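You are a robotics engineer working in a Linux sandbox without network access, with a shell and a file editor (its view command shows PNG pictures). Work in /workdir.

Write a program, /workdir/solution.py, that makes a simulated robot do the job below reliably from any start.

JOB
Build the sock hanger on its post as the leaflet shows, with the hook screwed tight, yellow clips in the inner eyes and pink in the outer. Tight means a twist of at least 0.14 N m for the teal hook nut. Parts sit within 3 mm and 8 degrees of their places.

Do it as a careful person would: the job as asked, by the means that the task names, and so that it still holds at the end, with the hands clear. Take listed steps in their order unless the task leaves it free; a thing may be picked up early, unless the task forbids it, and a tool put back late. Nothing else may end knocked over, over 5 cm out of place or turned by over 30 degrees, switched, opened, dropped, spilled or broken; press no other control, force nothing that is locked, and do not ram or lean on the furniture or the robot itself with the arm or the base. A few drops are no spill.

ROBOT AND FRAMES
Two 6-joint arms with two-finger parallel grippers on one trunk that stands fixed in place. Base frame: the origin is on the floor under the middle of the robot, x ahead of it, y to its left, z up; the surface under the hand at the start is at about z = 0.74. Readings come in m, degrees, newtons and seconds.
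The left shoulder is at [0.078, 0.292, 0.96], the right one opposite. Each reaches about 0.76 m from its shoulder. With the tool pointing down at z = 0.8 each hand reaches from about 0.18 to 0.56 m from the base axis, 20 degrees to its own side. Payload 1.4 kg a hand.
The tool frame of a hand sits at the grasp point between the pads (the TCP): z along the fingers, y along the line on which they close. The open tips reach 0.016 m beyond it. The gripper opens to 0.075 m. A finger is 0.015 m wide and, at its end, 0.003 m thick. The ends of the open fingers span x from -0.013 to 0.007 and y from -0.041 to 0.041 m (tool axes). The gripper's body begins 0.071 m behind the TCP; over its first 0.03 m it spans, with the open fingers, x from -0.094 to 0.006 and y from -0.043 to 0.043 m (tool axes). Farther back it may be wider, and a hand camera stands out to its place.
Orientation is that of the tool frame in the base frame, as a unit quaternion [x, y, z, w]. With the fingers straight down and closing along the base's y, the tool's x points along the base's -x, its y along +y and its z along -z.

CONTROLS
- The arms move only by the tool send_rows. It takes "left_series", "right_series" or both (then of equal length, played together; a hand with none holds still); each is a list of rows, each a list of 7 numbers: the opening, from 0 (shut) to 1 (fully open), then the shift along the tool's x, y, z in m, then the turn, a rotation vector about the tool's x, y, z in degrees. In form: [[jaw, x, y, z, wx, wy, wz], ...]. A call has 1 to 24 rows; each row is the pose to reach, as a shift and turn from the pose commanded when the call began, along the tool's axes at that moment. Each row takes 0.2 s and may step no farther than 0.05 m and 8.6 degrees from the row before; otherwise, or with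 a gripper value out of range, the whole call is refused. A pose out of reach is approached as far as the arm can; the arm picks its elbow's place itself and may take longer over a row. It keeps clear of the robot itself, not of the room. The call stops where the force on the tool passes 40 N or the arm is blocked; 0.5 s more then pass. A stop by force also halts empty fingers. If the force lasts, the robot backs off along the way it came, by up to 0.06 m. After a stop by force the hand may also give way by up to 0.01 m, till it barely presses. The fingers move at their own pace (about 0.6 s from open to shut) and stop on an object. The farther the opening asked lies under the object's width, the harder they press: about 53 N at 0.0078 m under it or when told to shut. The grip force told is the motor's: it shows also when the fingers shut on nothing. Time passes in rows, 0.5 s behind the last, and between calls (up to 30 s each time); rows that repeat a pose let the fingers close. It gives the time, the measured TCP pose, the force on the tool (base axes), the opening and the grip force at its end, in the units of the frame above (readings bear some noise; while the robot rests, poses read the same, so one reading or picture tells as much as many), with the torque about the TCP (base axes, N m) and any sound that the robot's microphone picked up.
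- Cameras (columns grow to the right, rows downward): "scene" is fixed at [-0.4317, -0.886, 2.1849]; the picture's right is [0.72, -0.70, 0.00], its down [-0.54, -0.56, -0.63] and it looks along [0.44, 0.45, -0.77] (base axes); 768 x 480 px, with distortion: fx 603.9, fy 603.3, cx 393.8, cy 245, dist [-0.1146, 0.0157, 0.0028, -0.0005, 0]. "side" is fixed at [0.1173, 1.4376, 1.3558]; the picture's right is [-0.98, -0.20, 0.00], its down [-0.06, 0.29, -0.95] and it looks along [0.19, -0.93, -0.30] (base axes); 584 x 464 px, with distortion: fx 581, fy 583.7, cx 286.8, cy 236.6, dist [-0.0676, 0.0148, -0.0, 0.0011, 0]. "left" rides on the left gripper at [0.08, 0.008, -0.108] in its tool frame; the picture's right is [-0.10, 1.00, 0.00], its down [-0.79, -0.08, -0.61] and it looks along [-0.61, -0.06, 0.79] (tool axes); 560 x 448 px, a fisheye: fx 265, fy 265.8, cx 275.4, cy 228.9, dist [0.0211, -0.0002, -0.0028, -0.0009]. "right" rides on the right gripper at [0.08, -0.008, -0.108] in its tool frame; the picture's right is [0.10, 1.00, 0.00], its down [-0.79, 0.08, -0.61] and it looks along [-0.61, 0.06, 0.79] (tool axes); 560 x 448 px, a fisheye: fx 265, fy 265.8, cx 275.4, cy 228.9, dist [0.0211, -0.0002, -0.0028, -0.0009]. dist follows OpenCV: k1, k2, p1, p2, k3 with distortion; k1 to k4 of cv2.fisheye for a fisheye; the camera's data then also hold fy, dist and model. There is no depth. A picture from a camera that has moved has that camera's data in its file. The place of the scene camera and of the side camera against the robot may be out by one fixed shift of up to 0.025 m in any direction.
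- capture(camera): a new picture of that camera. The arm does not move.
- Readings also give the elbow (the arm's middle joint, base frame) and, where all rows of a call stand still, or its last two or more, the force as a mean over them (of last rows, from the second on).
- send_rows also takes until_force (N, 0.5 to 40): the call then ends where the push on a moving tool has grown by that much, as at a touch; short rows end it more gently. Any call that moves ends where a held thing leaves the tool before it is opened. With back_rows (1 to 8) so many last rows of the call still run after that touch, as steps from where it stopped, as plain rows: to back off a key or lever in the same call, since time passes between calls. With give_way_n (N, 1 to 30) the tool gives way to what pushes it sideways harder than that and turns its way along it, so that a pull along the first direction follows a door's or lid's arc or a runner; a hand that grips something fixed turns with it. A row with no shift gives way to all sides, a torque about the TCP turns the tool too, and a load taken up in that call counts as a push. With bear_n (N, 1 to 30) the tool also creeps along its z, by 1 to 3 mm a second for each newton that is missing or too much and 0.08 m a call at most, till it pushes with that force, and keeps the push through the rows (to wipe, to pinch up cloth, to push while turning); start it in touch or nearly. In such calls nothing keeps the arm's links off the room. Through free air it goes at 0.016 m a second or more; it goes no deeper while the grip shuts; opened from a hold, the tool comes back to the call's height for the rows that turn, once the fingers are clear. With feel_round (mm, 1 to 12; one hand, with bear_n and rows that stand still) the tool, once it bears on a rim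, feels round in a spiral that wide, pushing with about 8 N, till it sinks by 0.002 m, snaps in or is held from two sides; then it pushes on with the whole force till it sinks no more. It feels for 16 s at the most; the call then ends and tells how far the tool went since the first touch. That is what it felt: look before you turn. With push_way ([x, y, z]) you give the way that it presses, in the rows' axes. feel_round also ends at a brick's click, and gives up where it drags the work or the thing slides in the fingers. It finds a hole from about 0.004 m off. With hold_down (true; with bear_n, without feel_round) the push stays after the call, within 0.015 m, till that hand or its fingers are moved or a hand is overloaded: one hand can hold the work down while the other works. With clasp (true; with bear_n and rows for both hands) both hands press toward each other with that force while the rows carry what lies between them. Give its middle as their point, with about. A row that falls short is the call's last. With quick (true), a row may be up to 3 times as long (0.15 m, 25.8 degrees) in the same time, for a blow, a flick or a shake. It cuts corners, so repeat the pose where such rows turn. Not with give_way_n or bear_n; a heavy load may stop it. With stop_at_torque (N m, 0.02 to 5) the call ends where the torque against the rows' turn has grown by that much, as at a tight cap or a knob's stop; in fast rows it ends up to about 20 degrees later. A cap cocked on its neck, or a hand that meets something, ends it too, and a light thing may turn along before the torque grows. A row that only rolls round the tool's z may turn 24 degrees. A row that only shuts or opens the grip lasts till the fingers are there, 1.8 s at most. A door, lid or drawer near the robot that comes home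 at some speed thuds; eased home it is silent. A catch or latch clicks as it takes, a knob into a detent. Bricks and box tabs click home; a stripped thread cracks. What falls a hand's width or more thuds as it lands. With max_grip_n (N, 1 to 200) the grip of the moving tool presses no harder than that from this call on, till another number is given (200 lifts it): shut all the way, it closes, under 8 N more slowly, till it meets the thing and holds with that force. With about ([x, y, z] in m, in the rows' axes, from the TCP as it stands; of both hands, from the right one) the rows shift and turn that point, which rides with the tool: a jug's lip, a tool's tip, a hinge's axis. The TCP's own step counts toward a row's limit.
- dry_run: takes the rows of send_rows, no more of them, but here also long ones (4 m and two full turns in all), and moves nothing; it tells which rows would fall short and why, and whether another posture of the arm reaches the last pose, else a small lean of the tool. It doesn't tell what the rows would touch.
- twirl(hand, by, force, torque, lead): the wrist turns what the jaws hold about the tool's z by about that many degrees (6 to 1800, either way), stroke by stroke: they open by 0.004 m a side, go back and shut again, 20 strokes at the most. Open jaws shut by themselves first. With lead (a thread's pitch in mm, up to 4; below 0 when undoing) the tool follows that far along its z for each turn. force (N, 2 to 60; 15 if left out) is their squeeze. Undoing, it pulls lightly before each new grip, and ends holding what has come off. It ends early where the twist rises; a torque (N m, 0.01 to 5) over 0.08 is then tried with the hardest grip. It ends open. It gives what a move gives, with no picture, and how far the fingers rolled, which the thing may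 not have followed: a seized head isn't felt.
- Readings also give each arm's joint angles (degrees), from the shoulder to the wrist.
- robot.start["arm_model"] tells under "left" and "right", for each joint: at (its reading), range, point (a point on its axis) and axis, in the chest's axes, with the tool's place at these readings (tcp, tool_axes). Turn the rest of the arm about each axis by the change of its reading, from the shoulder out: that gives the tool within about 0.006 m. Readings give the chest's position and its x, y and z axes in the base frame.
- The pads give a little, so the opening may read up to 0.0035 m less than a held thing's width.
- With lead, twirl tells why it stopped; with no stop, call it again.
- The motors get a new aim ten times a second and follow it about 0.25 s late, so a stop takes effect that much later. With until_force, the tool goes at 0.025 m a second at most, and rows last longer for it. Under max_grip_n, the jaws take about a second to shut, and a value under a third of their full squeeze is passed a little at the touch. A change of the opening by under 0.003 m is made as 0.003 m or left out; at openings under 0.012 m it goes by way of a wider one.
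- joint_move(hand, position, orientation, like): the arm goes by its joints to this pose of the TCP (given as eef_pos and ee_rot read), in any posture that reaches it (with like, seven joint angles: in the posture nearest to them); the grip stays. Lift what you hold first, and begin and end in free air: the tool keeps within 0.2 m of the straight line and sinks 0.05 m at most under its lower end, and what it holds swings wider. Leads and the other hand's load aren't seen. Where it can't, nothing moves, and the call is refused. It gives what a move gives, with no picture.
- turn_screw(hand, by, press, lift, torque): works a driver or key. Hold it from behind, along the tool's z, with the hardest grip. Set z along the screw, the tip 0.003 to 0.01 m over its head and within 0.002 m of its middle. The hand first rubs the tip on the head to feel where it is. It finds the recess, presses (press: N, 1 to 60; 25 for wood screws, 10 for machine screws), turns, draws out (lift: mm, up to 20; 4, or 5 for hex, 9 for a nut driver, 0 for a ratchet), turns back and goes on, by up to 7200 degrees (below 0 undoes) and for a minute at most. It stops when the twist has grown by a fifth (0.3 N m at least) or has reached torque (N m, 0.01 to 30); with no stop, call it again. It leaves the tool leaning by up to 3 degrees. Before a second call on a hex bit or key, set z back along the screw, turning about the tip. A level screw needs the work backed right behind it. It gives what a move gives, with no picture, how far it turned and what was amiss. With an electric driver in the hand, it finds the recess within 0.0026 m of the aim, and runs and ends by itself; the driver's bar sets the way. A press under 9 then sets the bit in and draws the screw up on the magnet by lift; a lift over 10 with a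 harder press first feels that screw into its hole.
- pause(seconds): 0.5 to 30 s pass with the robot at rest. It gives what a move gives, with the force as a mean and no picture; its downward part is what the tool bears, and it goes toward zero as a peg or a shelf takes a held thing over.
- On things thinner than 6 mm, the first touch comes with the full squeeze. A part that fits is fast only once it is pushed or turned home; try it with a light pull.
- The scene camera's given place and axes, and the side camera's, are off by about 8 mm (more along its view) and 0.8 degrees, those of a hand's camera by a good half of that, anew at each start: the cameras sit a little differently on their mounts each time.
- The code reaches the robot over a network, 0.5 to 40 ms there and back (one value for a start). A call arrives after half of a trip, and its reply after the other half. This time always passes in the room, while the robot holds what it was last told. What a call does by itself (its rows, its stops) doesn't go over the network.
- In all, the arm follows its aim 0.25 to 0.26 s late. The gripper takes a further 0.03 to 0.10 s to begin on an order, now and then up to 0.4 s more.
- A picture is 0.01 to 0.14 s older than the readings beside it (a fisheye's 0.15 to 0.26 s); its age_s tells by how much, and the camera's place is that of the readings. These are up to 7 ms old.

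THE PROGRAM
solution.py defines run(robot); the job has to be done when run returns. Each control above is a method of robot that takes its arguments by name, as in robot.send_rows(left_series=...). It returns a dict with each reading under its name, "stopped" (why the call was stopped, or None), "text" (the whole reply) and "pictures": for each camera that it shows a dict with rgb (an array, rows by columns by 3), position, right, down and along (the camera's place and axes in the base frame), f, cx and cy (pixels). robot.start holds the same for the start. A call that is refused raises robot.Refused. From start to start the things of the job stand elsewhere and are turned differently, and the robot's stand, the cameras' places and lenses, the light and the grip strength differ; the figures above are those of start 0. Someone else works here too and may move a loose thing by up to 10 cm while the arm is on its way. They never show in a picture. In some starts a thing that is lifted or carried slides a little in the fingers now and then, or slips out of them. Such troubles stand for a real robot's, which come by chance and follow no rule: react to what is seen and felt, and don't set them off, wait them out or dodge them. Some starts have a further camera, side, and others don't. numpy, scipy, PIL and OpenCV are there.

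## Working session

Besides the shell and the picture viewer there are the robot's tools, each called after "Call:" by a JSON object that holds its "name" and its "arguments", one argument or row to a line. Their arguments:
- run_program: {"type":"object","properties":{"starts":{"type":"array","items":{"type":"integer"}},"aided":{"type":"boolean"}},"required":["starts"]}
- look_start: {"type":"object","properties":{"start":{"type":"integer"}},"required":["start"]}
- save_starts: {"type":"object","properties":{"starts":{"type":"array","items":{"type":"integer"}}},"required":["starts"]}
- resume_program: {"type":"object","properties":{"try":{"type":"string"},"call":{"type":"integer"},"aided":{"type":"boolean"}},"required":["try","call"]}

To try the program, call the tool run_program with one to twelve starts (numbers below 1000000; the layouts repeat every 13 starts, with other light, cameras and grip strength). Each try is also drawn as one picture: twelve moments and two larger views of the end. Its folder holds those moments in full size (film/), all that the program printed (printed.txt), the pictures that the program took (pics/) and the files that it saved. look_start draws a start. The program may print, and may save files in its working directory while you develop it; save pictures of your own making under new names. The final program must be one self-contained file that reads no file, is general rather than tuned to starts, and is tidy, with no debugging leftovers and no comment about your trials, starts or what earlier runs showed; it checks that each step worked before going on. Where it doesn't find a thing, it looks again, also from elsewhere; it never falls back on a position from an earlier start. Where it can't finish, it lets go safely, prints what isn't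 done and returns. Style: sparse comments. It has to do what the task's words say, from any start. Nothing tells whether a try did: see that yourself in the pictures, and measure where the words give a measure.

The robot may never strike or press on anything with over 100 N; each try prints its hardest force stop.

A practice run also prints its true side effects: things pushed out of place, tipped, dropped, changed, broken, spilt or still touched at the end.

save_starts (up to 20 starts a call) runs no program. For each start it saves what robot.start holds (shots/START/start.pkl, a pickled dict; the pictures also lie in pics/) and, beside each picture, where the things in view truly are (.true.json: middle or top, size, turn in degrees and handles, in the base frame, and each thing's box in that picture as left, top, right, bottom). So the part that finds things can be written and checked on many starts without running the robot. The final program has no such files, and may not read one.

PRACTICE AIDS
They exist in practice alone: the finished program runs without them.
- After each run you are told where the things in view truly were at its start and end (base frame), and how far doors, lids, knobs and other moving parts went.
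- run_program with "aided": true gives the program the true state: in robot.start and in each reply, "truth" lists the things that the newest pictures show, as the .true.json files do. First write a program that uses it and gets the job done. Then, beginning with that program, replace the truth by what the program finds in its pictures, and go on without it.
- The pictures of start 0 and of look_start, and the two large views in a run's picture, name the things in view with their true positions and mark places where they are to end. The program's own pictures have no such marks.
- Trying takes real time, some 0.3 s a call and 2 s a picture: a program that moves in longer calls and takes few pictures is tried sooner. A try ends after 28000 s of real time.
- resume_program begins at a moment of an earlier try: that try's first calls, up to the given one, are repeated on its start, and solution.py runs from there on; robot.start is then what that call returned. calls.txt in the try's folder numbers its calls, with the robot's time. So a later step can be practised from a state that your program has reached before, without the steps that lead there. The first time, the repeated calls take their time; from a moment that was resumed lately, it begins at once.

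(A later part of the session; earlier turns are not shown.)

```bash
cd /workdir/src; cat a_geom.py b_solids.py c_models.py
```

```text
import itertools
import math
from collections import namedtuple

import cv2
import numpy as np
from scipy.linalg import block_diag
from scipy.ndimage import minimum_filter1d
from scipy.spatial import ConvexHull
from scipy.spatial.transform import Rotation

MM = 0.001
DEG = math.pi / 180
EX, EY, EZ = np.eye(3)
HANDS = ("left", "right")


# ---------------------------------------------------------------- frames

def unit(v):
    return v / np.maximum(np.linalg.norm(v, axis=-1, keepdims=True), 1e-12)


def rot(vector):
    return Rotation.from_rotvec(vector).as_matrix()


def rotvec(matrix):
    return Rotation.from_matrix(matrix).as_rotvec()


def frame(position=(0, 0, 0), rotation=np.eye(3)):
    position, rotation = np.asarray(position, float), np.asarray(rotation, float)
    T = np.zeros(np.broadcast_shapes(position.shape[:-1], rotation.shape[:-2]) + (4, 4))
    T[..., :3, :3], T[..., :3, 3], T[..., 3, 3] = rotation, position, 1
    return T


def skew(v):
    return np.array([[0, -v[2], v[1]], [v[2], 0, -v[0]], [-v[1], v[0], 0]])


def spin(axis, angle):
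    angle, K = np.asarray(angle, float)[..., None, None], skew(axis)
    return frame(rotation=np.eye(3) + np.sin(angle) * K + (1 - np.cos(angle)) * (K @ K))


def inv(T):
    back = np.swapaxes(T[..., :3, :3], -1, -2)
    return frame(-(back @ T[..., :3, 3:])[..., 0], back)


def apply(T, points):
    """Points moved by one pose, or by each of many."""
    shift = T[..., :3, 3]
    return np.asarray(points) @ np.swapaxes(T[..., :3, :3], -1, -2) + (shift if T.ndim == 2 else shift[..., None, :])


def nudged(T, step):
    """T shifted and turned about its own origin, along the outer axes."""
    return frame(T[..., :3, 3] + step[..., :3], rot(step[..., 3:]) @ T[..., :3, :3])


def gap(T, start):
    """The step for which nudged(start, step) is T."""
    return np.r_[T[:3, 3] - start[:3, 3], rotvec(T[:3, :3] @ start[:3, :3].T)]


def shifted(T, shift):
    return frame(T[..., :3, 3] + shift, T[..., :3, :3])


def lever(offset):
    """Turns a step about one point into the same step about a point that far from it."""
    return np.block([[np.eye(3), -skew(offset)], [np.zeros((3, 3)), np.eye(3)]])


def spread(shift, turn):
    """Covariance of a pose from its deviations in mm and degrees."""
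    return np.diag(np.r_[np.ones(3) * shift * MM, np.ones(3) * turn * DEG] ** 2)


def along(axis, side=None):
    z = unit(np.asarray(axis, float))
    if side is None:
        side = EX if abs(z[0]) < 0.9 else EY
    x = unit(side - z * (side @ z))
    return np.column_stack([x, np.cross(z, x), z])


def tool_pose(position, heading=0.0, pitch=0.0, roll=0.0):
    """Fingers down, camera behind; pitch swings the fingers toward the heading."""
    turn = spin(EZ, heading) @ spin(EY, math.pi - np.asarray(pitch)) @ spin(EX, roll)
    return frame(position, turn[..., :3, :3])


def wrap(angle):
    return (angle + math.pi) % (2 * math.pi) - math.pi


# ---------------------------------------------------------------- kinematics

SHOULDER = {"left": np.array([0.06, 0.3, 0.96]), "right": np.array([0.06, -0.3, 0.96])}
AXES = np.array([EZ, EY, EY, EY, EX, EZ])
LINKS = np.array([[0.02, 0, 0], [0, 0, 0.264], [-0.06, 0, 0.245], [0, 0, 0.074], [0, 0, 0],
                  [0.044, 0, 0.1663]])
LIMITS = np.radians([[-110, 110], [-60, 115], [30, 170], [-86, 86], [-80, 80], [-116, 116]])


def chain(hand, q):
    """Frames at the six joints and at the TCP."""
    q = np.asarray(q)
    frames = [frame(SHOULDER[hand] + np.zeros(q.shape[:-1] + (3,)))]
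    for i in range(6):
        frames.append(frames[-1] @ spin(AXES[i], q[..., i]) @ frame(LINKS[i]))
    return frames


def forward(hand, q):
    return chain(hand, q)[-1]


def jacobian(hand, q):
    frames = chain(hand, q)
    axes = np.array([F[:3, :3] @ axis for F, axis in zip(frames, AXES)])
    levers = frames[-1][:3, 3] - np.array([F[:3, 3] for F in frames[:6]])
    return np.hstack([np.cross(axes, levers), axes]).T


def inverse(hand, T):
    """Joint angles for TCP poses; out of reach, the elbow comes out straight."""
    R = T[..., :3, :3]
    wrist = T[..., :3, 3] - R @ LINKS[5] - SHOULDER[hand]
    swing = np.arctan2(wrist[..., 1], wrist[..., 0])
    R = spin(EZ, -swing)[..., :3, :3] @ R
    pitch = np.arctan2(R[..., 0, 2], R[..., 2, 2]) % (2 * math.pi)
    out = np.hypot(wrist[..., 0], wrist[..., 1]) - LINKS[0, 0] - LINKS[3, 2] * np.sin(pitch)
    up = wrist[..., 2] - LINKS[3, 2] * np.cos(pitch)
    upper, fore = np.linalg.norm(LINKS[1:3], axis=1)
    bend = np.arccos(np.clip((out ** 2 + up ** 2 - upper ** 2 - fore ** 2) / (2 * upper * fore), -1, 1))
    lift = np.arctan2(out, up) - np.arctan2(fore * np.sin(bend), upper + fore * np.cos(bend))
    elbow = bend + math.atan2(-LINKS[2, 0], LINKS[2, 2])
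    return np.stack([swing, lift, elbow, pitch - lift - elbow, -np.arcsin(np.clip(R[..., 1, 2], -1, 1)),
                     np.arctan2(R[..., 1, 0], R[..., 1, 1])], axis=-1)


def slack(q):
    """Angle left to the nearest joint limit."""
    return np.minimum(q - LIMITS[:, 0], LIMITS[:, 1] - q).min(axis=-1)


def weight_torques(hand, q):
    frames = chain(hand, q)
    origins = [F[:3, 3] for F in frames]
    masses = [(1, 1.3, (origins[1] + origins[2]) / 2), (2, 1.0, (origins[2] + origins[3]) / 2),
              (3, 0.45, origins[4]), (5, 0.9, apply(frames[6], [-0.044, 0, -0.1]))]
    moments = [sum(mass * (centre - origins[j]) for link, mass, centre in masses if link >= j) for j in range(6)]
    return np.array([frames[j][:3, :3] @ AXES[j] @ skew(9.81 * EZ) @ moments[j] for j in range(6)])


def read_joints(reply, hand):
    """Joint angles, sharpened by the finer reading of the TCP."""
    q = np.radians(np.delete(reply[hand + "_joint angles"], 2)) - [0, 0, 0, 0, math.pi / 2, 0]
    if hand == "left":
        q *= [-1, 1, 1, 1, -1, -1]
    J = jacobian(hand, q)[:3]
    miss = reply[hand + "_eef_pos"] - forward(hand, q)[:3, 3]
    return q + J.T @ np.linalg.solve(J @ J.T + 0.1 ** 2 * np.eye(3), miss)
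from a_geom import *


# ---------------------------------------------------------------- solids

ROOM, GREY, WOOD, WHITE, TEAL, YELLOW, PINK, BLACK, STEEL, RIM = range(10)
PLANES = 10


class Solid:
    """A convex hull or a tube, with samples of its edges: point, tangent and both faces' normals."""

    def __init__(self, colour, edges, centre, radius, planes=None, tube=None, place=np.eye(4)):
        self.colour, self.edges, self.centre, self.radius = colour, edges, centre, radius
        self.planes = np.zeros((PLANES, 4)) if planes is None else planes
        self.tube = np.zeros(3) if tube is None else tube
        self.place, self.back = place, inv(place)

    def distance(self, points):
        if not self.tube[0]:
            return (points @ self.planes[:, :3].T + self.planes[:, 3]).max(1)
        local = apply(self.back, points)
        radius = np.hypot(local[:, 0], local[:, 1])
        out = np.maximum(radius - self.tube[0], self.tube[1] - radius if self.tube[1] else -1)
        up = abs(local[:, 2]) - self.tube[2]
        return np.where((out > 0) & (up > 0), np.hypot(out, up), np.maximum(out, up))


def fractions(count):
    return (np.arange(count) + 0.5) / count


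def hull(colour, corners, step=4 * MM):
    corners = np.asarray(corners, float)
    shell = ConvexHull(corners)
    edges = []
    for i, j in zip(*np.nonzero(shell.neighbors > np.arange(len(shell.neighbors))[:, None])):
        first, second = shell.equations[i, :3], shell.equations[shell.neighbors[i, j], :3]
        if first @ second < 0.99999:
            a, b = corners[np.delete(shell.simplices[i], j)]
            for f in fractions(max(1, round(np.linalg.norm(b - a) / step))):
                edges.append([a + f * (b - a), unit(b - a), first, second])
    planes = np.unique(shell.equations.round(7) + 0.0, axis=0)
    planes = planes[np.minimum(np.arange(PLANES), len(planes) - 1)]
    centre = (corners.min(0) + corners.max(0)) / 2
    return Solid(colour, np.array(edges), centre, np.linalg.norm(corners - centre, axis=1).max(), planes=planes)


def box(colour, xs, ys, zs, place=np.eye(4), step=4 * MM):
    return hull(colour, apply(place, np.array(list(itertools.product(xs, ys, zs))) * MM), step)


def tube(colour, start, end, radius, bore=0.0, rims=True):
    start, end, radius, bore = np.array(start) * MM, np.array(end) * MM, radius * MM, bore * MM
    half = np.linalg.norm(end - start) / 2
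    place = frame((start + end) / 2, along(end - start))

    def spoke(angle):
        return np.array([math.cos(angle), math.sin(angle), 0])

    edges = []
    for r, out in ((radius, 1), (bore, -1)) if rims else ():
        for angle in 2 * math.pi * fractions(max(12, round(r * 2500))) if r else ():
            for z in (-1, 1):
                edges.append([r * spoke(angle) + z * half * EZ, spoke(angle + math.pi / 2), z * EZ, out * spoke(angle)])
    for angle in 2 * math.pi * fractions(36):
        for f in fractions(max(1, round(half / (1.5 * MM)))):
            edges.append([radius * spoke(angle) + (2 * f - 1) * half * EZ, EZ,
                          spoke(angle - 5 * DEG), spoke(angle + 5 * DEG)])
    edges = np.array(edges) @ place[:3, :3].T
    edges[:, 0] += place[:3, 3]
    return Solid(colour, edges, place[:3, 3], math.hypot(radius, half), tube=np.array([radius, bore, half]), place=place)


def upright(colour, x, y, low, high, radius, bore=0.0):
    return tube(colour, (x, y, low), (x, y, high), radius, bore)


def within(points, low, high):
    found = np.nonzero((points[:, 1] > low[1]) & (points[:, 1] < high[1]))[0]
    rest = points[found]
    return found[(rest[:, 0] > low[0]) & (rest[:, 0] < high[0]) & (rest[:, 2] > low[2]) & (rest[:, 2] < high[2])]


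def thinned(points, count):
    """So many of the points, spread as evenly as they can be."""
    chosen, room = [0], np.full(len(points), np.inf)
    while len(chosen) < count:
        room = np.minimum(room, np.linalg.norm(points - points[chosen[-1]], axis=1))
        chosen.append(room.argmax())
    return points[chosen]


class Shape:
    """Solids that make up one rigid thing."""

    def __init__(self, solids):
        self.solids = solids
        self.edges = np.concatenate([s.edges for s in solids])
        self.edge_colour = np.concatenate([np.full(len(s.edges), s.colour) for s in solids])
        for name in ("colour", "centre", "radius", "planes", "tube", "place"):
            setattr(self, name, np.array([getattr(s, name) for s in solids]))
        self.bounds = np.array([[s.edges[:, 0].min(0), s.edges[:, 0].max(0)] for s in solids])
        self.low, self.high = self.bounds[:, 0].min(0), self.bounds[:, 1].max(0)

    def distance(self, points, far=15 * MM):
        """Signed distance of points from the shape, up to a limit."""
        result = np.full(len(points), far)
        near = within(points, self.low - far, self.high + far)
        for solid, (low, high) in zip(self.solids, self.bounds) if len(near) else ():
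            close = near[within(points[near], low - far, high + far)]
            result[close] = np.minimum(result[close], solid.distance(points[close]))
        return result


class Scene:
    """Shapes at their poses, for casting rays."""

    def __init__(self, items):
        self.items = items
        self.owner = np.concatenate([np.full(len(shape.colour), i) for i, (shape, _) in enumerate(items)])
        self.centre = np.concatenate([apply(T, shape.centre) for shape, T in items])
        self.local = inv(np.concatenate([T @ shape.place for shape, T in items]))
        for name in ("colour", "radius", "planes", "tube"):
            setattr(self, name, np.concatenate([getattr(shape, name) for shape, _ in items]))

    def cast(self, eye, rays):
        """For each ray: the distance, colour and item of the first hit."""
        offset = self.centre - eye
        reach = rays @ offset.T
        near = ((offset ** 2).sum(1) - reach ** 2 < self.radius ** 2) & (reach > -self.radius)
        ray, solid = np.nonzero(near)
        origin = (self.local[:, :3, :3] @ eye + self.local[:, :3, 3])[solid]
        way = np.einsum("nij,nj->ni", self.local[solid, :3, :3], rays[ray])
        is_tube = self.tube[solid, 0] > 0
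        distance = np.empty(len(ray))
        distance[is_tube] = hit_tubes(origin[is_tube], way[is_tube], self.tube[solid[is_tube]])
        distance[~is_tube] = hit_hulls(origin[~is_tube], way[~is_tube], self.planes[solid[~is_tube]])
        depth, colour, owner = np.full(len(rays), np.inf), np.full(len(rays), ROOM), np.full(len(rays), -1)
        np.minimum.at(depth, ray, distance)
        first = np.isfinite(distance) & (distance == depth[ray])
        colour[ray[first]], owner[ray[first]] = self.colour[solid[first]], self.owner[solid[first]]
        return depth, colour, owner


def hit_hulls(origin, way, planes):
    height = np.einsum("nkj,nj->nk", planes[..., :3], origin) + planes[..., 3]
    slope = np.einsum("nkj,nj->nk", planes[..., :3], way) + 1e-12
    t = -height / slope
    enter, leave = np.where(slope < 0, t, -np.inf).max(1), np.where(slope > 0, t, np.inf).min(1)
    return np.where((enter < leave) & (enter > 0), enter, np.inf)


def hit_tubes(origin, way, size):
    a = (way[:, :2] ** 2).sum(1) + 1e-12
    middle = -(origin[:, :2] * way[:, :2]).sum(1) / a
    miss = (origin[:, :2] ** 2).sum(1) - a * middle ** 2
    outer, inner = np.sqrt(np.maximum(size[:, :2].T ** 2 - miss, 0) / a)
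    ends = (np.array([[-1], [1]]) * size[:, 2] - origin[:, 2]) / (way[:, 2] + 1e-12)
    enter, leave = np.maximum(middle - outer, ends.min(0)), np.minimum(middle + outer, ends.max(0))
    enter = np.where(abs(enter - middle) < inner, middle + inner, enter)
    return np.where((enter < leave) & (enter > 0), enter, np.inf)
from b_solids import *


# ---------------------------------------------------------------- the kit, in mm from the floor under the hub

TABLE_TOP, MAT_TOP, RAIL_TOP, DECK = 740, 749, 759, 817
SLOTS = np.radians([45, -45, 135, -135])
RACKS, RACK_HOLES = (-95, 15), (-205, -259, -313, -367)
PEG, INNER_EYE, OUTER_EYE = 20.1, 54.6, 114.6
ARM_THICK, DISC_THICK, STUD_TOP = 10, 8, 847
RING, RING_HEIGHT = 19.9, 55.7


def board_shape():
    solids = [box(WOOD, (-170, 130), (-410, 410), (TABLE_TOP, MAT_TOP - 0.4), step=9 * MM),
              box(GREY, (-165, 125), (-405, 405), (MAT_TOP - 0.5, MAT_TOP), step=9 * MM),
              box(WOOD, (-20, 20), (-20, 20), (MAT_TOP, 811)),
              upright(WOOD, 65, 335, MAT_TOP, 760, 3.5), upright(WOOD, 65, 235, MAT_TOP, 765, 3.5),
              upright(WOOD, 65, 235, MAT_TOP, 757, 10)]
    solids += [box(WOOD, (99, 111), (-5, 5), (MAT_TOP, DECK), spin(EZ, angle)) for angle in SLOTS]
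    solids += [box(WOOD, (x - 4, x + 4), (175, 395), (MAT_TOP, RAIL_TOP), step=6 * MM) for x in (-118, -28)]
    for x in RACKS:
        solids.append(box(WOOD, (x - 14, x + 14), (-397, -175), (DECK - 8, DECK), step=6 * MM))
        solids += [box(WOOD, (x - 14, x + 14), (y, y + 10), (MAT_TOP, DECK - 8)) for y in (-397, -185)]
    return Shape(solids)


def hub_shape():
    solids = [upright(WHITE, 0, 0, 811, DECK, 29), upright(STEEL, 0, 0, DECK, STUD_TOP, 4)]
    solids += [upright(WHITE, PEG * math.cos(angle), PEG * math.sin(angle), DECK, 824, 2.7) for angle in SLOTS]
    wall = [(7.6, 7.6)] + [(29 * math.cos(a), 29 * math.sin(a)) for a in np.linspace(15.2, 74.8, 7) * DEG]
    wall = np.array([(x, y, z) for x, y in wall for z in (DECK, 826)]) * MM
    return Shape(solids + [hull(WHITE, apply(spin(EZ, angle), wall)) for angle in SLOTS])


def arm_shape():
    """The origin lies under the root hole, x runs to the eyes."""
    wide, high = (-7, 7), (0, ARM_THICK)
    return Shape([box(TEAL, (-7.5, -3.3), wide, high), upright(TEAL, 0, 0, *high, 5, 3.3),
                  box(TEAL, (-3.3, 3.3), (3.3, 7), high), box(TEAL, (-3.3, 3.3), (-7, -3.3), high),
                  box(TEAL, (3.3, INNER_EYE - 8.6), wide, high), upright(TEAL, INNER_EYE, 0, *high, 13, 8.6),
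                  box(TEAL, (INNER_EYE + 8.6, OUTER_EYE - 8.6), wide, high), upright(TEAL, OUTER_EYE, 0, *high, 13, 8.6)])


def disc_shape():
    """Its rim may look lighter or darker than its face."""
    return Shape([upright(WHITE, 0, 0, DISC_THICK - 0.4, DISC_THICK, 28.5, 5), upright(RIM, 0, 0, 0, DISC_THICK - 0.4, 28.5, 5)])


def clip_shape(colour):
    """The origin lies under the head."""
    peg = [(x * wide, y * 4.3, z) for wide, z in ((6.2, -10), (4, -60)) for x in (-1, 1) for y in (-1, 1)]
    return Shape([upright(colour, 0, 0, 0, 13.5, 10.8), upright(colour, 0, 0, -10, 0, 8.2), hull(colour, np.array(peg) * MM)])


def nut_shape():
    """The origin lies under the bore, the hook opens toward x."""
    bend = [(RING * math.cos(a), 0, RING_HEIGHT + RING * math.sin(a)) for a in np.linspace(218.5, -10, 13) * DEG]
    path = [(0, 0, 20), (0, 0, 29.8)] + bend
    return Shape([upright(TEAL, 0, 0, 0, 17.5, 13.8), upright(TEAL, 0, 0, 17.5, 20, 11.5)]
                 + [tube(TEAL, a, b, 3.5, rims=b is path[-1]) for a, b in zip(path, path[1:])])


# Cross-sections of a finger: z, x of its front edge, y of its pad at that edge and at the back, y of its outer face.
FINGER = np.array([(16, -3.9, 0.3, 0.25, 2.8), (8, -9.4, -0.1, 0.25, 4.25), (-2, -18.7, 0.2, 0.4, 5.95),
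                   (-11, -26.3, 0.7, 0.9, 7.4), (-23, -40.4, 2.1, 1.6, 12.15), (-34, -67, 1.3, 2.3, 16.7),
                   (-44, -90, 0.3, 2.9, 20.8), (-56, -90, 3, 3.6, 25.35)])


def finger_shape(side):
    cuts = [[(front, side * pad, z), (front, side * (pad + 2), z), (7.15 - z / 110, side * heel, z),
             (7.15 - z / 110, side * outer, z)] for z, front, pad, heel, outer in FINGER]
    return Shape([hull(BLACK, np.array(a + b) * MM, 2 * MM) for a, b in zip(cuts, cuts[1:])])


BOARD, HUB = board_shape(), hub_shape()
TABLE = Shape([box(WOOD, (-225, 420), (-515, 515), (700, TABLE_TOP), step=20 * MM)])
FIXED = [(BOARD, np.eye(4)), (HUB, np.eye(4)), (TABLE, np.eye(4))]
FINGERS = {side: finger_shape(side) for side in (1, -1)}
PALM = Shape([box(BLACK, (-94, 11), (-70, 70), (-200, -53), step=20 * MM)])


def gripper_items(tool, width):
    return [(shape, tool @ frame(side * width / 2 * EY)) for side, shape in FINGERS.items()] + [(PALM, tool)]


def placed(x, y, z, turn=0.0):
    return frame(np.array([x, y, z]) * MM) @ spin(EZ, turn)


def resting(height, tilt=0, roll=0):
    return placed(0, 0, height) @ spin(EX, tilt * DEG) @ spin(EZ, roll * DEG)


def turns(count):
    return spin(EZ, np.arange(count) * 2 * math.pi / count)


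class Kind:
    """A sort of loose part: its shape, the ways it can lie, where it can be stowed, and the turns that don't change it."""

    def __init__(self, name, count, shape, rests, stows, symmetries):
        self.name, self.count, self.shape, self.colour = name, count, shape, shape.colour[0]
        self.rests, self.stows, self.symmetries = np.array(rests), np.array(stows), np.array(symmetries)
        self.round = len(symmetries) > 2
        cloud = np.random.default_rng(0).uniform(shape.low, shape.high, (20000, 3))
        depth = -shape.distance(cloud)
        self.core, self.centre = thinned(cloud[depth > 1.2 * MM], 60), cloud[depth > 0].mean(0)
        edges = shape.edges[:, 0]
        self.skin = thinned(edges[shape.distance(edges) > -0.3 * MM], 220)


ARM = Kind("hanger arm", 4, arm_shape(), [resting(0)],
           [placed(x, y, RAIL_TOP, turn) for x, turn in ((-135, 0), (-11, math.pi)) for y in np.arange(199, 380, 28.5)],
           [np.eye(4), resting(ARM_THICK, 180)])
DISC = Kind("clamp disc", 1, disc_shape(), [resting(0)], [placed(65, 235, 757)], turns(24))
NUT = Kind("hook nut", 1, nut_shape(), [resting(0), resting(16.5, 102), resting(16.5, -102)],
           [placed(65, 335, MAT_TOP)], [np.eye(4)])
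CLIPS = [Kind(f"{name} clip", 4, clip_shape(colour), [resting(10.2, 84), resting(10.2, 84, 90)],
              [placed(x, y, DECK, math.pi / 2) for x in RACKS for y in RACK_HOLES], turns(24))
         for name, colour in (("yellow", YELLOW), ("pink", PINK))]
KINDS = [ARM, DISC, NUT] + CLIPS

ARM_PLACES = spin(EZ, SLOTS) @ placed(PEG, 0, DECK)
PLACES = {ARM: ARM_PLACES, DISC: placed(0, 0, DECK + ARM_THICK)[None], NUT: placed(0, 0, DECK + ARM_THICK + DISC_THICK)[None],
          CLIPS[0]: ARM_PLACES @ placed(INNER_EYE, 0, ARM_THICK), CLIPS[1]: ARM_PLACES @ placed(OUTER_EYE, 0, ARM_THICK)}
ENTRIES = {ARM: (9,), DISC: (20,), NUT: (12,), CLIPS[0]: (60, 10), CLIPS[1]: (60, 10)}
```

```bash
cd /workdir/src; cat d_view.py e_arm.py
```

```text
from c_models import *


# ---------------------------------------------------------------- pictures

PAINT = np.array([[120, 120, 120], [135, 127, 116], [205, 170, 125], [225, 225, 230], [45, 165, 175],
                  [230, 200, 40], [235, 135, 190], [30, 30, 33], [100, 100, 110], [175, 175, 180]], float)


def tint(rgb):
    """Hue and saturation, and a little of the brightness: a measure that shade hardly changes."""
    light = rgb.mean(-1, keepdims=True)
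    return (rgb - light) / (light + 25) + 0.05 * np.log(light + 25)


def contrast_table():
    """For each pair of colours, the mix of tints that steps by about one between them."""
    step = tint(PAINT)[:, None] - tint(PAINT)[None]
    for pair in ((WHITE, GREY), (WHITE, RIM), (RIM, GREY), (BLACK, GREY), (BLACK, WHITE), (BLACK, RIM), (BLACK, ROOM)):
        for a, b in (pair, pair[::-1]):
            step[a, b] = step[a, b].mean()
    step[STEEL] = step[:, STEEL] = 0
    for colour in (GREY, WOOD, WHITE, RIM):
        step[colour, ROOM] = step[ROOM, colour] = 0
    return step / np.maximum((step ** 2).sum(-1, keepdims=True), 1e-9)


CONTRAST = contrast_table()


class View:
    """One picture with its lens and the pose of its camera."""

    def __init__(self, picture):
        self.rgb = np.asarray(picture["rgb"], np.float32)
        self.focal = np.array([picture["f"], picture.get("fy", picture["f"])])
        self.middle = np.array([picture["cx"], picture["cy"]])
        self.dist = np.asarray(picture.get("dist", np.zeros(5)), float)
        self.fisheye = picture.get("model") == "fisheye"
        axes = np.column_stack([picture[name] for name in ("right", "down", "along")])
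        self.pose = frame(picture["position"], Rotation.from_matrix(axes).as_matrix())
        self.mount, self.width = np.eye(4), 0.0
        self.white, self.grey = np.ones(3, np.float32), 130.0

    def bent(self, angle):
        return angle * np.polyval(np.r_[self.dist[3::-1], 1], angle ** 2)

    def pixels(self, local):
        if self.fisheye:
            side = np.hypot(local[..., :1], local[..., 1:2]) + 1e-12
            flat = local[..., :2] / side * self.bent(np.minimum(np.arctan2(side, local[..., 2:]), 1.6))
        else:
            flat = np.clip(local[..., :2] / np.maximum(local[..., 2:], 1e-3), -1.2, 1.2)
            flat = flat * np.polyval([self.dist[1], self.dist[0], 1], (flat ** 2).sum(-1, keepdims=True))
        return flat * self.focal + self.middle

    def project(self, points):
        return self.pixels((points - self.pose[:3, 3]) @ self.pose[:3, :3])

    def rays(self, pixels):
        flat = (pixels - self.middle) / self.focal
        size = np.linalg.norm(flat, axis=-1, keepdims=True) + 1e-12
        true = size.copy()
        for _ in range(5):
            true += size - (self.bent(true) if self.fisheye
                            else true * np.polyval([self.dist[1], self.dist[0], 1], true ** 2))
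        angle = true if self.fisheye else np.arctan(true)
        return np.concatenate([flat / size * np.sin(angle), np.cos(angle)], axis=-1) @ self.pose[:3, :3].T

    def on_level(self, pixels, z):
        rays = self.rays(pixels)
        return self.pose[:3, 3] + rays * ((z - self.pose[2, 3]) / np.minimum(rays[..., 2:], -1e-3))

    def inside(self, pixels, margin=4):
        ok = ((pixels > margin) & (pixels < np.array(self.rgb.shape[1::-1]) - 1 - margin)).all(-1)
        if self.fisheye:
            ok &= np.linalg.norm(pixels - self.middle, axis=-1) < 1.06 * self.focal[0] - margin
        return ok

    def sample(self, pixels, image=None):
        pixels = pixels.astype(np.float32)
        return cv2.remap(self.rgb if image is None else image, pixels[..., 0], pixels[..., 1], cv2.INTER_LINEAR,
                         borderMode=cv2.BORDER_REPLICATE)

    @property
    def tool(self):
        return self.pose @ inv(self.mount)

    def render(self, items, step=3):
        """Distance, colour and item that each pixel should show, with the gripper in view."""
        height, width = self.rgb.shape[:2]
        pixels = np.stack(np.meshgrid(np.arange(0, width, step), np.arange(0, height, step)), -1) + (step - 1) / 2
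        maps = Scene(items + gripper_items(self.tool, self.width)).cast(self.pose[:3, 3], self.rays(pixels.reshape(-1, 2)))
        maps[0][~self.inside(pixels, 1).ravel()] = 0
        return [m.reshape(pixels.shape[:2]).repeat(step, 0).repeat(step, 1)[:height, :width] for m in maps]

    def balance(self):
        """Takes the mat as the measure of colour cast and brightness."""
        mat = self.rgb[self.render(FIXED, 6)[1] == GREY]
        if len(mat) > 500:
            cast = (np.median(mat, 0) + 1) / PAINT[GREY]
            self.white, self.grey = np.float32(cast / cast.mean()), np.percentile(mat[:, 1], 70)

    def shaded(self, colour):
        """Pixels that may be of the colour, but are too dim to tell."""
        light = self.rgb[..., 1] / self.grey
        return (light < 0.55) | ((light > 0.9) & ~self.mask(WOOD) if colour == WHITE else False)

    def mask(self, colour):
        r, g, b = np.moveaxis(cv2.GaussianBlur(self.rgb, (0, 0), 0.7) / self.white, -1, 0)
        if colour == TEAL:
            return (g - r > 0.3 * g + 5) & (b - r > 0.25 * b + 5) & (b < 1.5 * g)
        if colour == PINK:
            return (r - g > 0.2 * r + 5) & (b - g > 0.1 * g + 3)
        if colour == WOOD:
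            return (b < 0.8 * r) & (g < r) & (g > b)
        if colour == YELLOW:
            return (g - b > 0.3 * g + 6) & (g - b > 2.2 * (r - g)) & (r > 0.85 * g)
        return (b > 0.83 * r) & (g > 0.83 * r) & (r > 0.88 * g) & (g > 1.25 * self.grey)


class Outline:
    """The visible outline of some of a scene's items, with the picture's edge strength across it."""

    def __init__(self, view, scene, indices, span, most=900):
        self.view, self.span = view, span
        eye = view.pose[:3, 3]
        found = []
        for i in indices:
            shape, T = scene.items[i]
            sight = shape.edges[:, 0] - apply(inv(T), eye)
            keep = np.nonzero((sight * shape.edges[:, 2]).sum(1) * (sight * shape.edges[:, 3]).sum(1) < 0)[0]
            edges = shape.edges[keep] @ T[:3, :3].T
            edges[:, 0] += T[:3, 3]
            found.append((edges, shape.edge_colour[keep], np.full(len(keep), i), keep))
        edges, colour, item, number = map(np.concatenate, zip(*found))
        points = edges[:, 0]
        pixels = view.project(points)
        normal = unit(view.project(points + 1e-4 * edges[:, 1]) - pixels)[:, ::-1] * [1, -1]
        outward = view.project(points + 1e-4 * (edges[:, 2] + edges[:, 3])) - pixels
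        normal *= np.sign((normal * outward).sum(1))[:, None]
        keep = np.nonzero(view.inside(pixels))[0]
        keep = keep[::max(1, len(keep) // (2 * most))]
        probes = pixels[keep] + np.array([-0.3, -2.0, 0.6, 2.5])[:, None, None] * normal[keep]
        depth, seen, _ = (a.reshape(4, -1) for a in scene.cast(eye, view.rays(probes.reshape(-1, 2))))
        distance = np.linalg.norm(points[keep] - eye, axis=1)
        clear = ((seen[0] == colour[keep]) & (seen[1] == seen[0]) & (seen[2] == seen[3])
                 & (depth[0] > distance - 6 * MM) & (depth[2] > distance - 6 * MM)
                 & CONTRAST[colour[keep], seen[2]].any(1))
        keep, self.beyond = keep[clear], seen[2][clear]
        self.points, self.pixels, self.normal = points[keep], pixels[keep], normal[keep]
        self.item, self.colour, self.number = item[keep], colour[keep], number[keep]
        self.offsets = np.arange(-span, span + 0.01, 0.5 if span < 8 else 1.0)
        self.strength, self.steep = self.profiles() if len(keep) else np.zeros((2, 0, len(self.offsets)))

    def profiles(self):
        """Across the outline: how far the colours step the expected way, and how steeply they change at all."""
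        step = self.offsets[1] - self.offsets[0]
        taps = np.arange(-6, 7) * step
        offsets = np.arange(-self.span + taps[0], self.span - taps[0] + 0.01, step)
        spots = self.pixels[:, None] + offsets[:, None] * self.normal[:, None]
        across = self.normal[:, None, ::-1] * [0.9, -0.9]
        colours = (self.view.sample(spots + across) + self.view.sample(spots - across)) / 2

        def slope(values, width):
            kernel = -taps * np.exp(-0.5 * (taps / width) ** 2)
            return np.lib.stride_tricks.sliding_window_view(values, len(taps), axis=1) @ (kernel / kernel[:6].sum())

        strength = slope(np.einsum("nkc,nc->nk", tint(colours), CONTRAST[self.colour, self.beyond]), 1.3)
        either_way = np.isin(self.colour, (WHITE, RIM)) & np.isin(self.beyond, (WHITE, RIM, GREY)) & ((self.colour == RIM) | (self.beyond == RIM))
        strength[either_way] = abs(strength[either_way])
        change = slope(colours, 0.3 + 0.8 * step)
        steep = np.linalg.norm(change - 0.6 * change.mean(-1, keepdims=True), axis=-1)
        return strength * self.view.inside(spots[:, 6:-6], 2), steep

    def slopes(self, origin):
        """Pixels that each point moves outward for a shift of the item and a turn about the origin."""
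        shift = np.stack([((self.view.project(self.points + 1e-5 * e) - self.pixels) * self.normal).sum(1) / 1e-5
                          for e in np.eye(3)], axis=1)
        return np.hstack([shift, np.cross(self.points - origin, shift)])

    def matches(self, expected, width):
        """Offset of the best edge near the expected one, and how well it shows."""
        before, steep, after = self.steep[:, :-2], self.steep[:, 1:-1], self.steep[:, 2:]
        trust = ((steep >= before) & (steep > after)) * np.clip(self.strength[:, 1:-1] / 0.3 - 0.3, 0, 1)
        near = np.exp(-0.5 * ((self.offsets[1:-1] - expected[:, None]) / width) ** 2)
        best = np.arange(len(steep)), (trust * np.sqrt(steep) * near).argmax(1)
        curve = np.minimum(before[best] - 2 * steep[best] + after[best], -1e-9)
        fine = np.clip(0.5 * (before[best] - after[best]) / curve, -0.5, 0.5)
        return self.offsets[1:-1][best[1]] + fine * (self.offsets[1] - self.offsets[0]), trust[best]


def best_overlay(outlines, slopes, mean, cover, tries=1200):
    """The step that lays the outlines best on edges, searched within the given spread."""
    rng = np.random.default_rng(0)
    weight = np.linalg.inv(cover)
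    J = np.concatenate(slopes)
    offsets = outlines[0].offsets
    strength = np.clip(np.concatenate([o.strength for o in outlines]), -0.1, 0.5).astype(np.float32)
    pick = rng.permutation(len(J))[:260]
    J, strength = J[pick], np.pad(strength[pick], ((0, 0), (1, 1)))
    steps = rng.multivariate_normal(mean, cover, 2 * tries)
    for blur in (4.0, 3.0, 2.0, 1.5, 1.0):
        soft = cv2.GaussianBlur(strength, (0, 1), blur) * math.sqrt(blur)
        k = np.clip((steps @ J.T - offsets[0]) / (offsets[1] - offsets[0]) + 1.5, 0, len(offsets) + 1).astype(int)
        score = soft[np.arange(len(J)), k].mean(1) - 0.001 * ((steps - mean) @ weight * (steps - mean)).sum(1)
        best = steps[np.argsort(-score)[:30]]
        jitter = np.linalg.inv(J.T @ J / len(J) / (0.6 * blur) ** 2 + 4 * weight)
        steps = best[rng.integers(30, size=tries)] + rng.multivariate_normal(0 * mean, jitter, tries)
    return best[0]


def settle(outlines, slopes, mean, cover, step, widths):
    """Robust least squares for the step; also its covariance and the share of the outline that was found."""
    J, weight = np.concatenate(slopes), np.linalg.inv(cover)
    noise = 0.5 ** 2 * (1 + len(J) / 60)
    for width in widths:
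        offset, trust = map(np.concatenate, zip(*(o.matches(s @ step, width) for o, s in zip(outlines, slopes))))
        for _ in range(3):
            w = trust * np.maximum(1 - ((offset - J @ step) / (1.5 * width)) ** 2, 0) ** 2
            information = J.T @ (J * w[:, None]) / noise + weight
            step = np.linalg.solve(information, J.T @ (w * offset) / noise + weight @ mean)
    return step, np.linalg.inv(information), (trust > 0) & (abs(offset - J @ step) < 1.2)


class Fit:
    def __init__(self, pose, cover, hits):
        self.pose, self.cover, self.count, self.total = pose, cover, int(hits.sum()), len(hits)
        self.share = hits.mean() if len(hits) else 0.0


def align(trace, prior, cover, sign=1, start=None, spans=(30, 6, 3)):
    """The pose, near the prior, at which trace(pose, span) gives outlines that lie on the pictures' edges."""
    pose = prior if start is None else start
    fit = Fit(pose, cover, np.zeros(0, bool))
    for span in spans:
        outlines = trace(pose, span)
        slopes = [sign * o.slopes(pose[:3, 3]) for o in outlines]
        if sum(map(len, slopes)) < 8:
            return Fit(pose, cover, np.zeros(0, bool))
        mean, step = gap(prior, pose), np.zeros(6)
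        if span > 8:
            step = best_overlay(outlines, slopes, mean, cover)
        step, posterior, hits = settle(outlines, slopes, mean, cover, step, {6: (3, 2, 1.5), 3: (1.5, 1)}.get(span, (3, 2)))
        pose = nudged(pose, step)
        fit = Fit(pose, posterior, hits)
    return fit


def anneal(score, poses, schedule, rng, kept=40, tries=900, freedom=1):
    """Improves poses by trying ever smaller steps from the best ones; the best come first."""
    for shift, turn, blur in schedule:
        values = score(poses, blur)
        best = np.argsort(-values)[:kept]
        parents, values = poses[best], values[best]
        steps = rng.normal(size=(tries, 6)) * rng.uniform(0.3, 1.2, (tries, 1)) * np.sqrt(np.diag(spread(shift, turn)))
        poses = np.concatenate([parents, nudged(parents[rng.integers(len(parents), size=tries)], steps * freedom)])
    return parents, values
from d_view import *
from dbg import *  # dbg


# ---------------------------------------------------------------- one arm

OPENING = 0.075
FRICTION_LAG = np.radians([0.18, 0.7, 0.5, 0.6, 0.4, 0.35])


class Calibration:
    """Kalman filter for how the tool truly lies against the board, given the joint readings.

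    The state holds the shoulder's pose, the joints' offsets, sag and play, and what is left over near the last look.
    """

    LEFT_OVER = spread(0.7, 0.15)

    def __init__(self, hand, board):
        self.hand, self.shoulder = hand, inv(board) @ frame(SHOULDER[hand])
        self.state = np.r_[np.zeros(12), np.radians([0, 0, 0.3, 0.45, 1, 0, -0.2, -0.05, 0, -0.05, 0, -0.03]), np.zeros(6)]
        self.cover = block_diag(spread(20, (1, 1, 3)), np.diag(np.radians(
            [1, 2, 3, 3, 3, 3, 0.01, 0.15, 0.2, 0.4, 0.7, 0.01, 0.12, 0.06, 0.06, 0.1, 0.12, 0.12]) ** 2), self.LEFT_OVER)

    def base(self):
        return nudged(self.shoulder, self.state[:6]) @ frame(-SHOULDER[self.hand])

    def true_joints(self, q, way):
        q = q + self.state[6:12]
        return q + self.state[12:18] * weight_torques(self.hand, q) + self.state[18:24] * way

    def tool(self, q, way):
        return nudged(self.base() @ forward(self.hand, self.true_joints(q, way)), self.state[24:])

    def rough_joints(self, tools):
        return inverse(self.hand, inv(self.base()) @ tools) - self.state[6:12] - self.state[12:18] * [0, 8, 5, 0.5, 0, 0]

    def joints(self, tool, way):
        true = inverse(self.hand, inv(self.base()) @ nudged(tool, -self.state[24:]))
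        q = true - self.state[6:12]
        for _ in range(2):
            q = q + true - self.true_joints(q, way)
        return q

    def slopes(self, q, way, point):
        tip, base = self.tool(q, way)[:3, 3], self.base()
        J = np.kron(np.eye(2), base[:3, :3]) @ jacobian(self.hand, self.true_joints(q, way))
        load = weight_torques(self.hand, q + self.state[6:12])
        return lever(point - tip) @ np.hstack([lever(tip - apply(base, SHOULDER[self.hand])), J, J * load, J * way, np.eye(6)])

    def moved(self, angle):
        kept = np.r_[np.ones(24), np.full(6, math.exp(-angle / 0.5) * 0.97)]
        self.state *= kept
        self.cover *= np.outer(kept, kept)
        self.cover[24:, 24:] += (1 - kept[-1] ** 2) * self.LEFT_OVER

    def correct(self, H, step, posterior):
        prior = H @ self.cover @ H.T
        gain = self.cover @ H.T @ np.linalg.inv(prior)
        self.state += gain @ step
        self.cover -= gain @ (prior - posterior) @ gain.T


class Arm:
    def __init__(self, robot, hand):
        self.robot, self.hand = robot, hand
        self.q = read_joints(robot.start, hand)
        self.aim, self.way, self.lag = self.q.copy(), np.zeros(6), np.outer([-1, 1], FRICTION_LAG)
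        self.reply, self.jaw, self.width = robot.start, 1.0, robot.start[hand + "_width"]
        self.mount = inv(forward(hand, self.q)) @ View(robot.start["pictures"][hand]).pose
        self.calibration = Calibration(hand, np.eye(4))
        self.held, self.hold = None, None

    @property
    def tool(self):
        return self.calibration.tool(self.q, self.way)

    def reading(self, name):
        return np.array(self.reply[f"{self.hand}_{name}"])

    def note(self, reply):
        q = read_joints(reply, self.hand)
        if abs(q - self.q).max() > 0.05 * DEG:
            self.calibration.moved(np.linalg.norm(q - self.q))
        self.reply, self.q, self.width = reply, q, reply[self.hand + "_width"]

    def picture(self):
        view = View(self.robot.capture(camera=self.hand)["pictures"][self.hand])
        view.pose, view.mount, view.width = self.tool @ self.mount, self.mount, self.width
        return view

    def send(self, aims, **options):
        """Plays commanded joint angles as rows; False if the call was stopped."""
        poses = inv(forward(self.hand, self.aim)) @ forward(self.hand, np.array(aims))
        rows = np.column_stack([np.full(len(poses), self.jaw), poses[:, :3, 3], rotvec(poses[:, :3, :3]) / DEG])
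        self.note(self.robot.send_rows(**{self.hand + "_series": rows.tolist()}, **options))
        self.aim = np.array(aims[-1])
        if self.reply["stopped"] or "bear_n" in options:
            self.relax()
        return not self.reply["stopped"]

    def relax(self):
        """Commands the pose that the arm has, so that it stops pressing and its command is known again."""
        reply, self.aim = self.reply, self.q.copy()
        pose = forward(self.hand, self.aim)
        self.note(self.robot.joint_move(hand=self.hand, position=pose[:3, 3].tolist(), like=list(reply[self.hand + "_joint angles"]),
                                        orientation=Rotation.from_matrix(pose[:3, :3]).as_quat().tolist()))
        self.reply = {**self.reply, "stopped": reply["stopped"], "text": reply["text"]}

    def short_steps(self, start, end):
        step = gap(forward(self.hand, end), forward(self.hand, start))
        if np.linalg.norm(step[:3]) < 0.049 and np.linalg.norm(step[3:]) < 8.5 * DEG and abs(end - start).max() < 20 * DEG:
            return [end]
        return self.short_steps(start, (start + end) / 2) + self.short_steps((start + end) / 2, end)

    def follow(self, path, free=True, **options):
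        """Runs through joint readings, leading each joint by its friction; False if it didn't get there."""
        start, aims, last, way = self.q, [self.aim], self.q, np.zeros(6)
        for q in path:
            moving = abs(q - last) > 0.06 * DEG
            way, last = np.where(moving, np.sign(q - last), way), np.where(moving, q, last)
            aims += self.short_steps(aims[-1], q + self.lead(way))
        self.way = np.where(way == 0, self.way, way)
        aims += aims[-1:]
        before = self.aim.copy()  # dbg
        if not all(self.send(aims[i:i + 24], **options) for i in range(1, len(aims), 24)):
            return False
        record(self.hand, start, np.array(path), before, self.aim.copy(), self.q.copy(), self.lead(way), way, free)  # dbg
        if free and abs(self.q - path[-1]).max() > 2.5 * DEG:
            self.relax()
            return False
        if free and len(path) > 2:
            joints = np.nonzero(abs(path[-1] - path[-3]) > 0.5 * DEG)[0]
            self.lag[(way[joints] > 0).astype(int), joints] += 0.12 * np.clip(path[-1] - self.q, -0.5 * DEG, 0.5 * DEG)[joints]
        return True

    def lead(self, way):
        return np.where(way > 0, self.lag[1], self.lag[0]) * abs(way)

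    def sweep(self, goal, pace=1.0):
        """Goes to joint readings on a straight line among the joints."""
        poses = forward(self.hand, np.linspace(self.q, goal, 9))
        steps = np.array([gap(b, a) for a, b in zip(poses, poses[1:])])
        length = np.maximum(np.linalg.norm(steps[:, :3], axis=1) / 0.04, np.linalg.norm(steps[:, 3:], axis=1) / (7.5 * DEG))
        count = 1 + int(8 * length.max() / pace)
        shares = np.interp(np.arange(1, count + 3), [0, 1, count + 1, count + 2], [0, 0.3, count - 0.3, count]) / count
        return self.follow(self.q + shares[:, None] * (goal - self.q))

    def glide(self, goal, pace=8 * MM, free=True, **options):
        """Takes the tool straight to a pose."""
        step = gap(self.tool, goal)
        count = max(3, math.ceil(max(np.linalg.norm(step[:3]), np.linalg.norm(step[3:]) * 0.1) / pace))
        change = self.calibration.joints(goal, self.way) - self.calibration.joints(nudged(goal, step * 0.2), self.way)
        way = np.where(abs(change) > 0.012 * DEG, np.sign(change), self.way)
        rests = (1 + np.cos(np.arange(1, count + 1) / count * math.pi)) / 2
        return self.follow([self.calibration.joints(nudged(goal, step * rest), way) for rest in rests], free, **options)

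    def trace(self, tools, free=True, **options):
        """Takes the tool through poses."""
        joints = [self.calibration.joints(tool, self.way) for tool in tools]
        return self.follow(np.clip(joints, *(LIMITS + [-DEG, DEG]).T), free, **options)

    def set_jaw(self, width, **options):
        jaw, self.jaw = self.jaw, float(np.clip(width / OPENING, 0, 1))
        if jaw != self.jaw:
            self.send([self.aim], **options)
```

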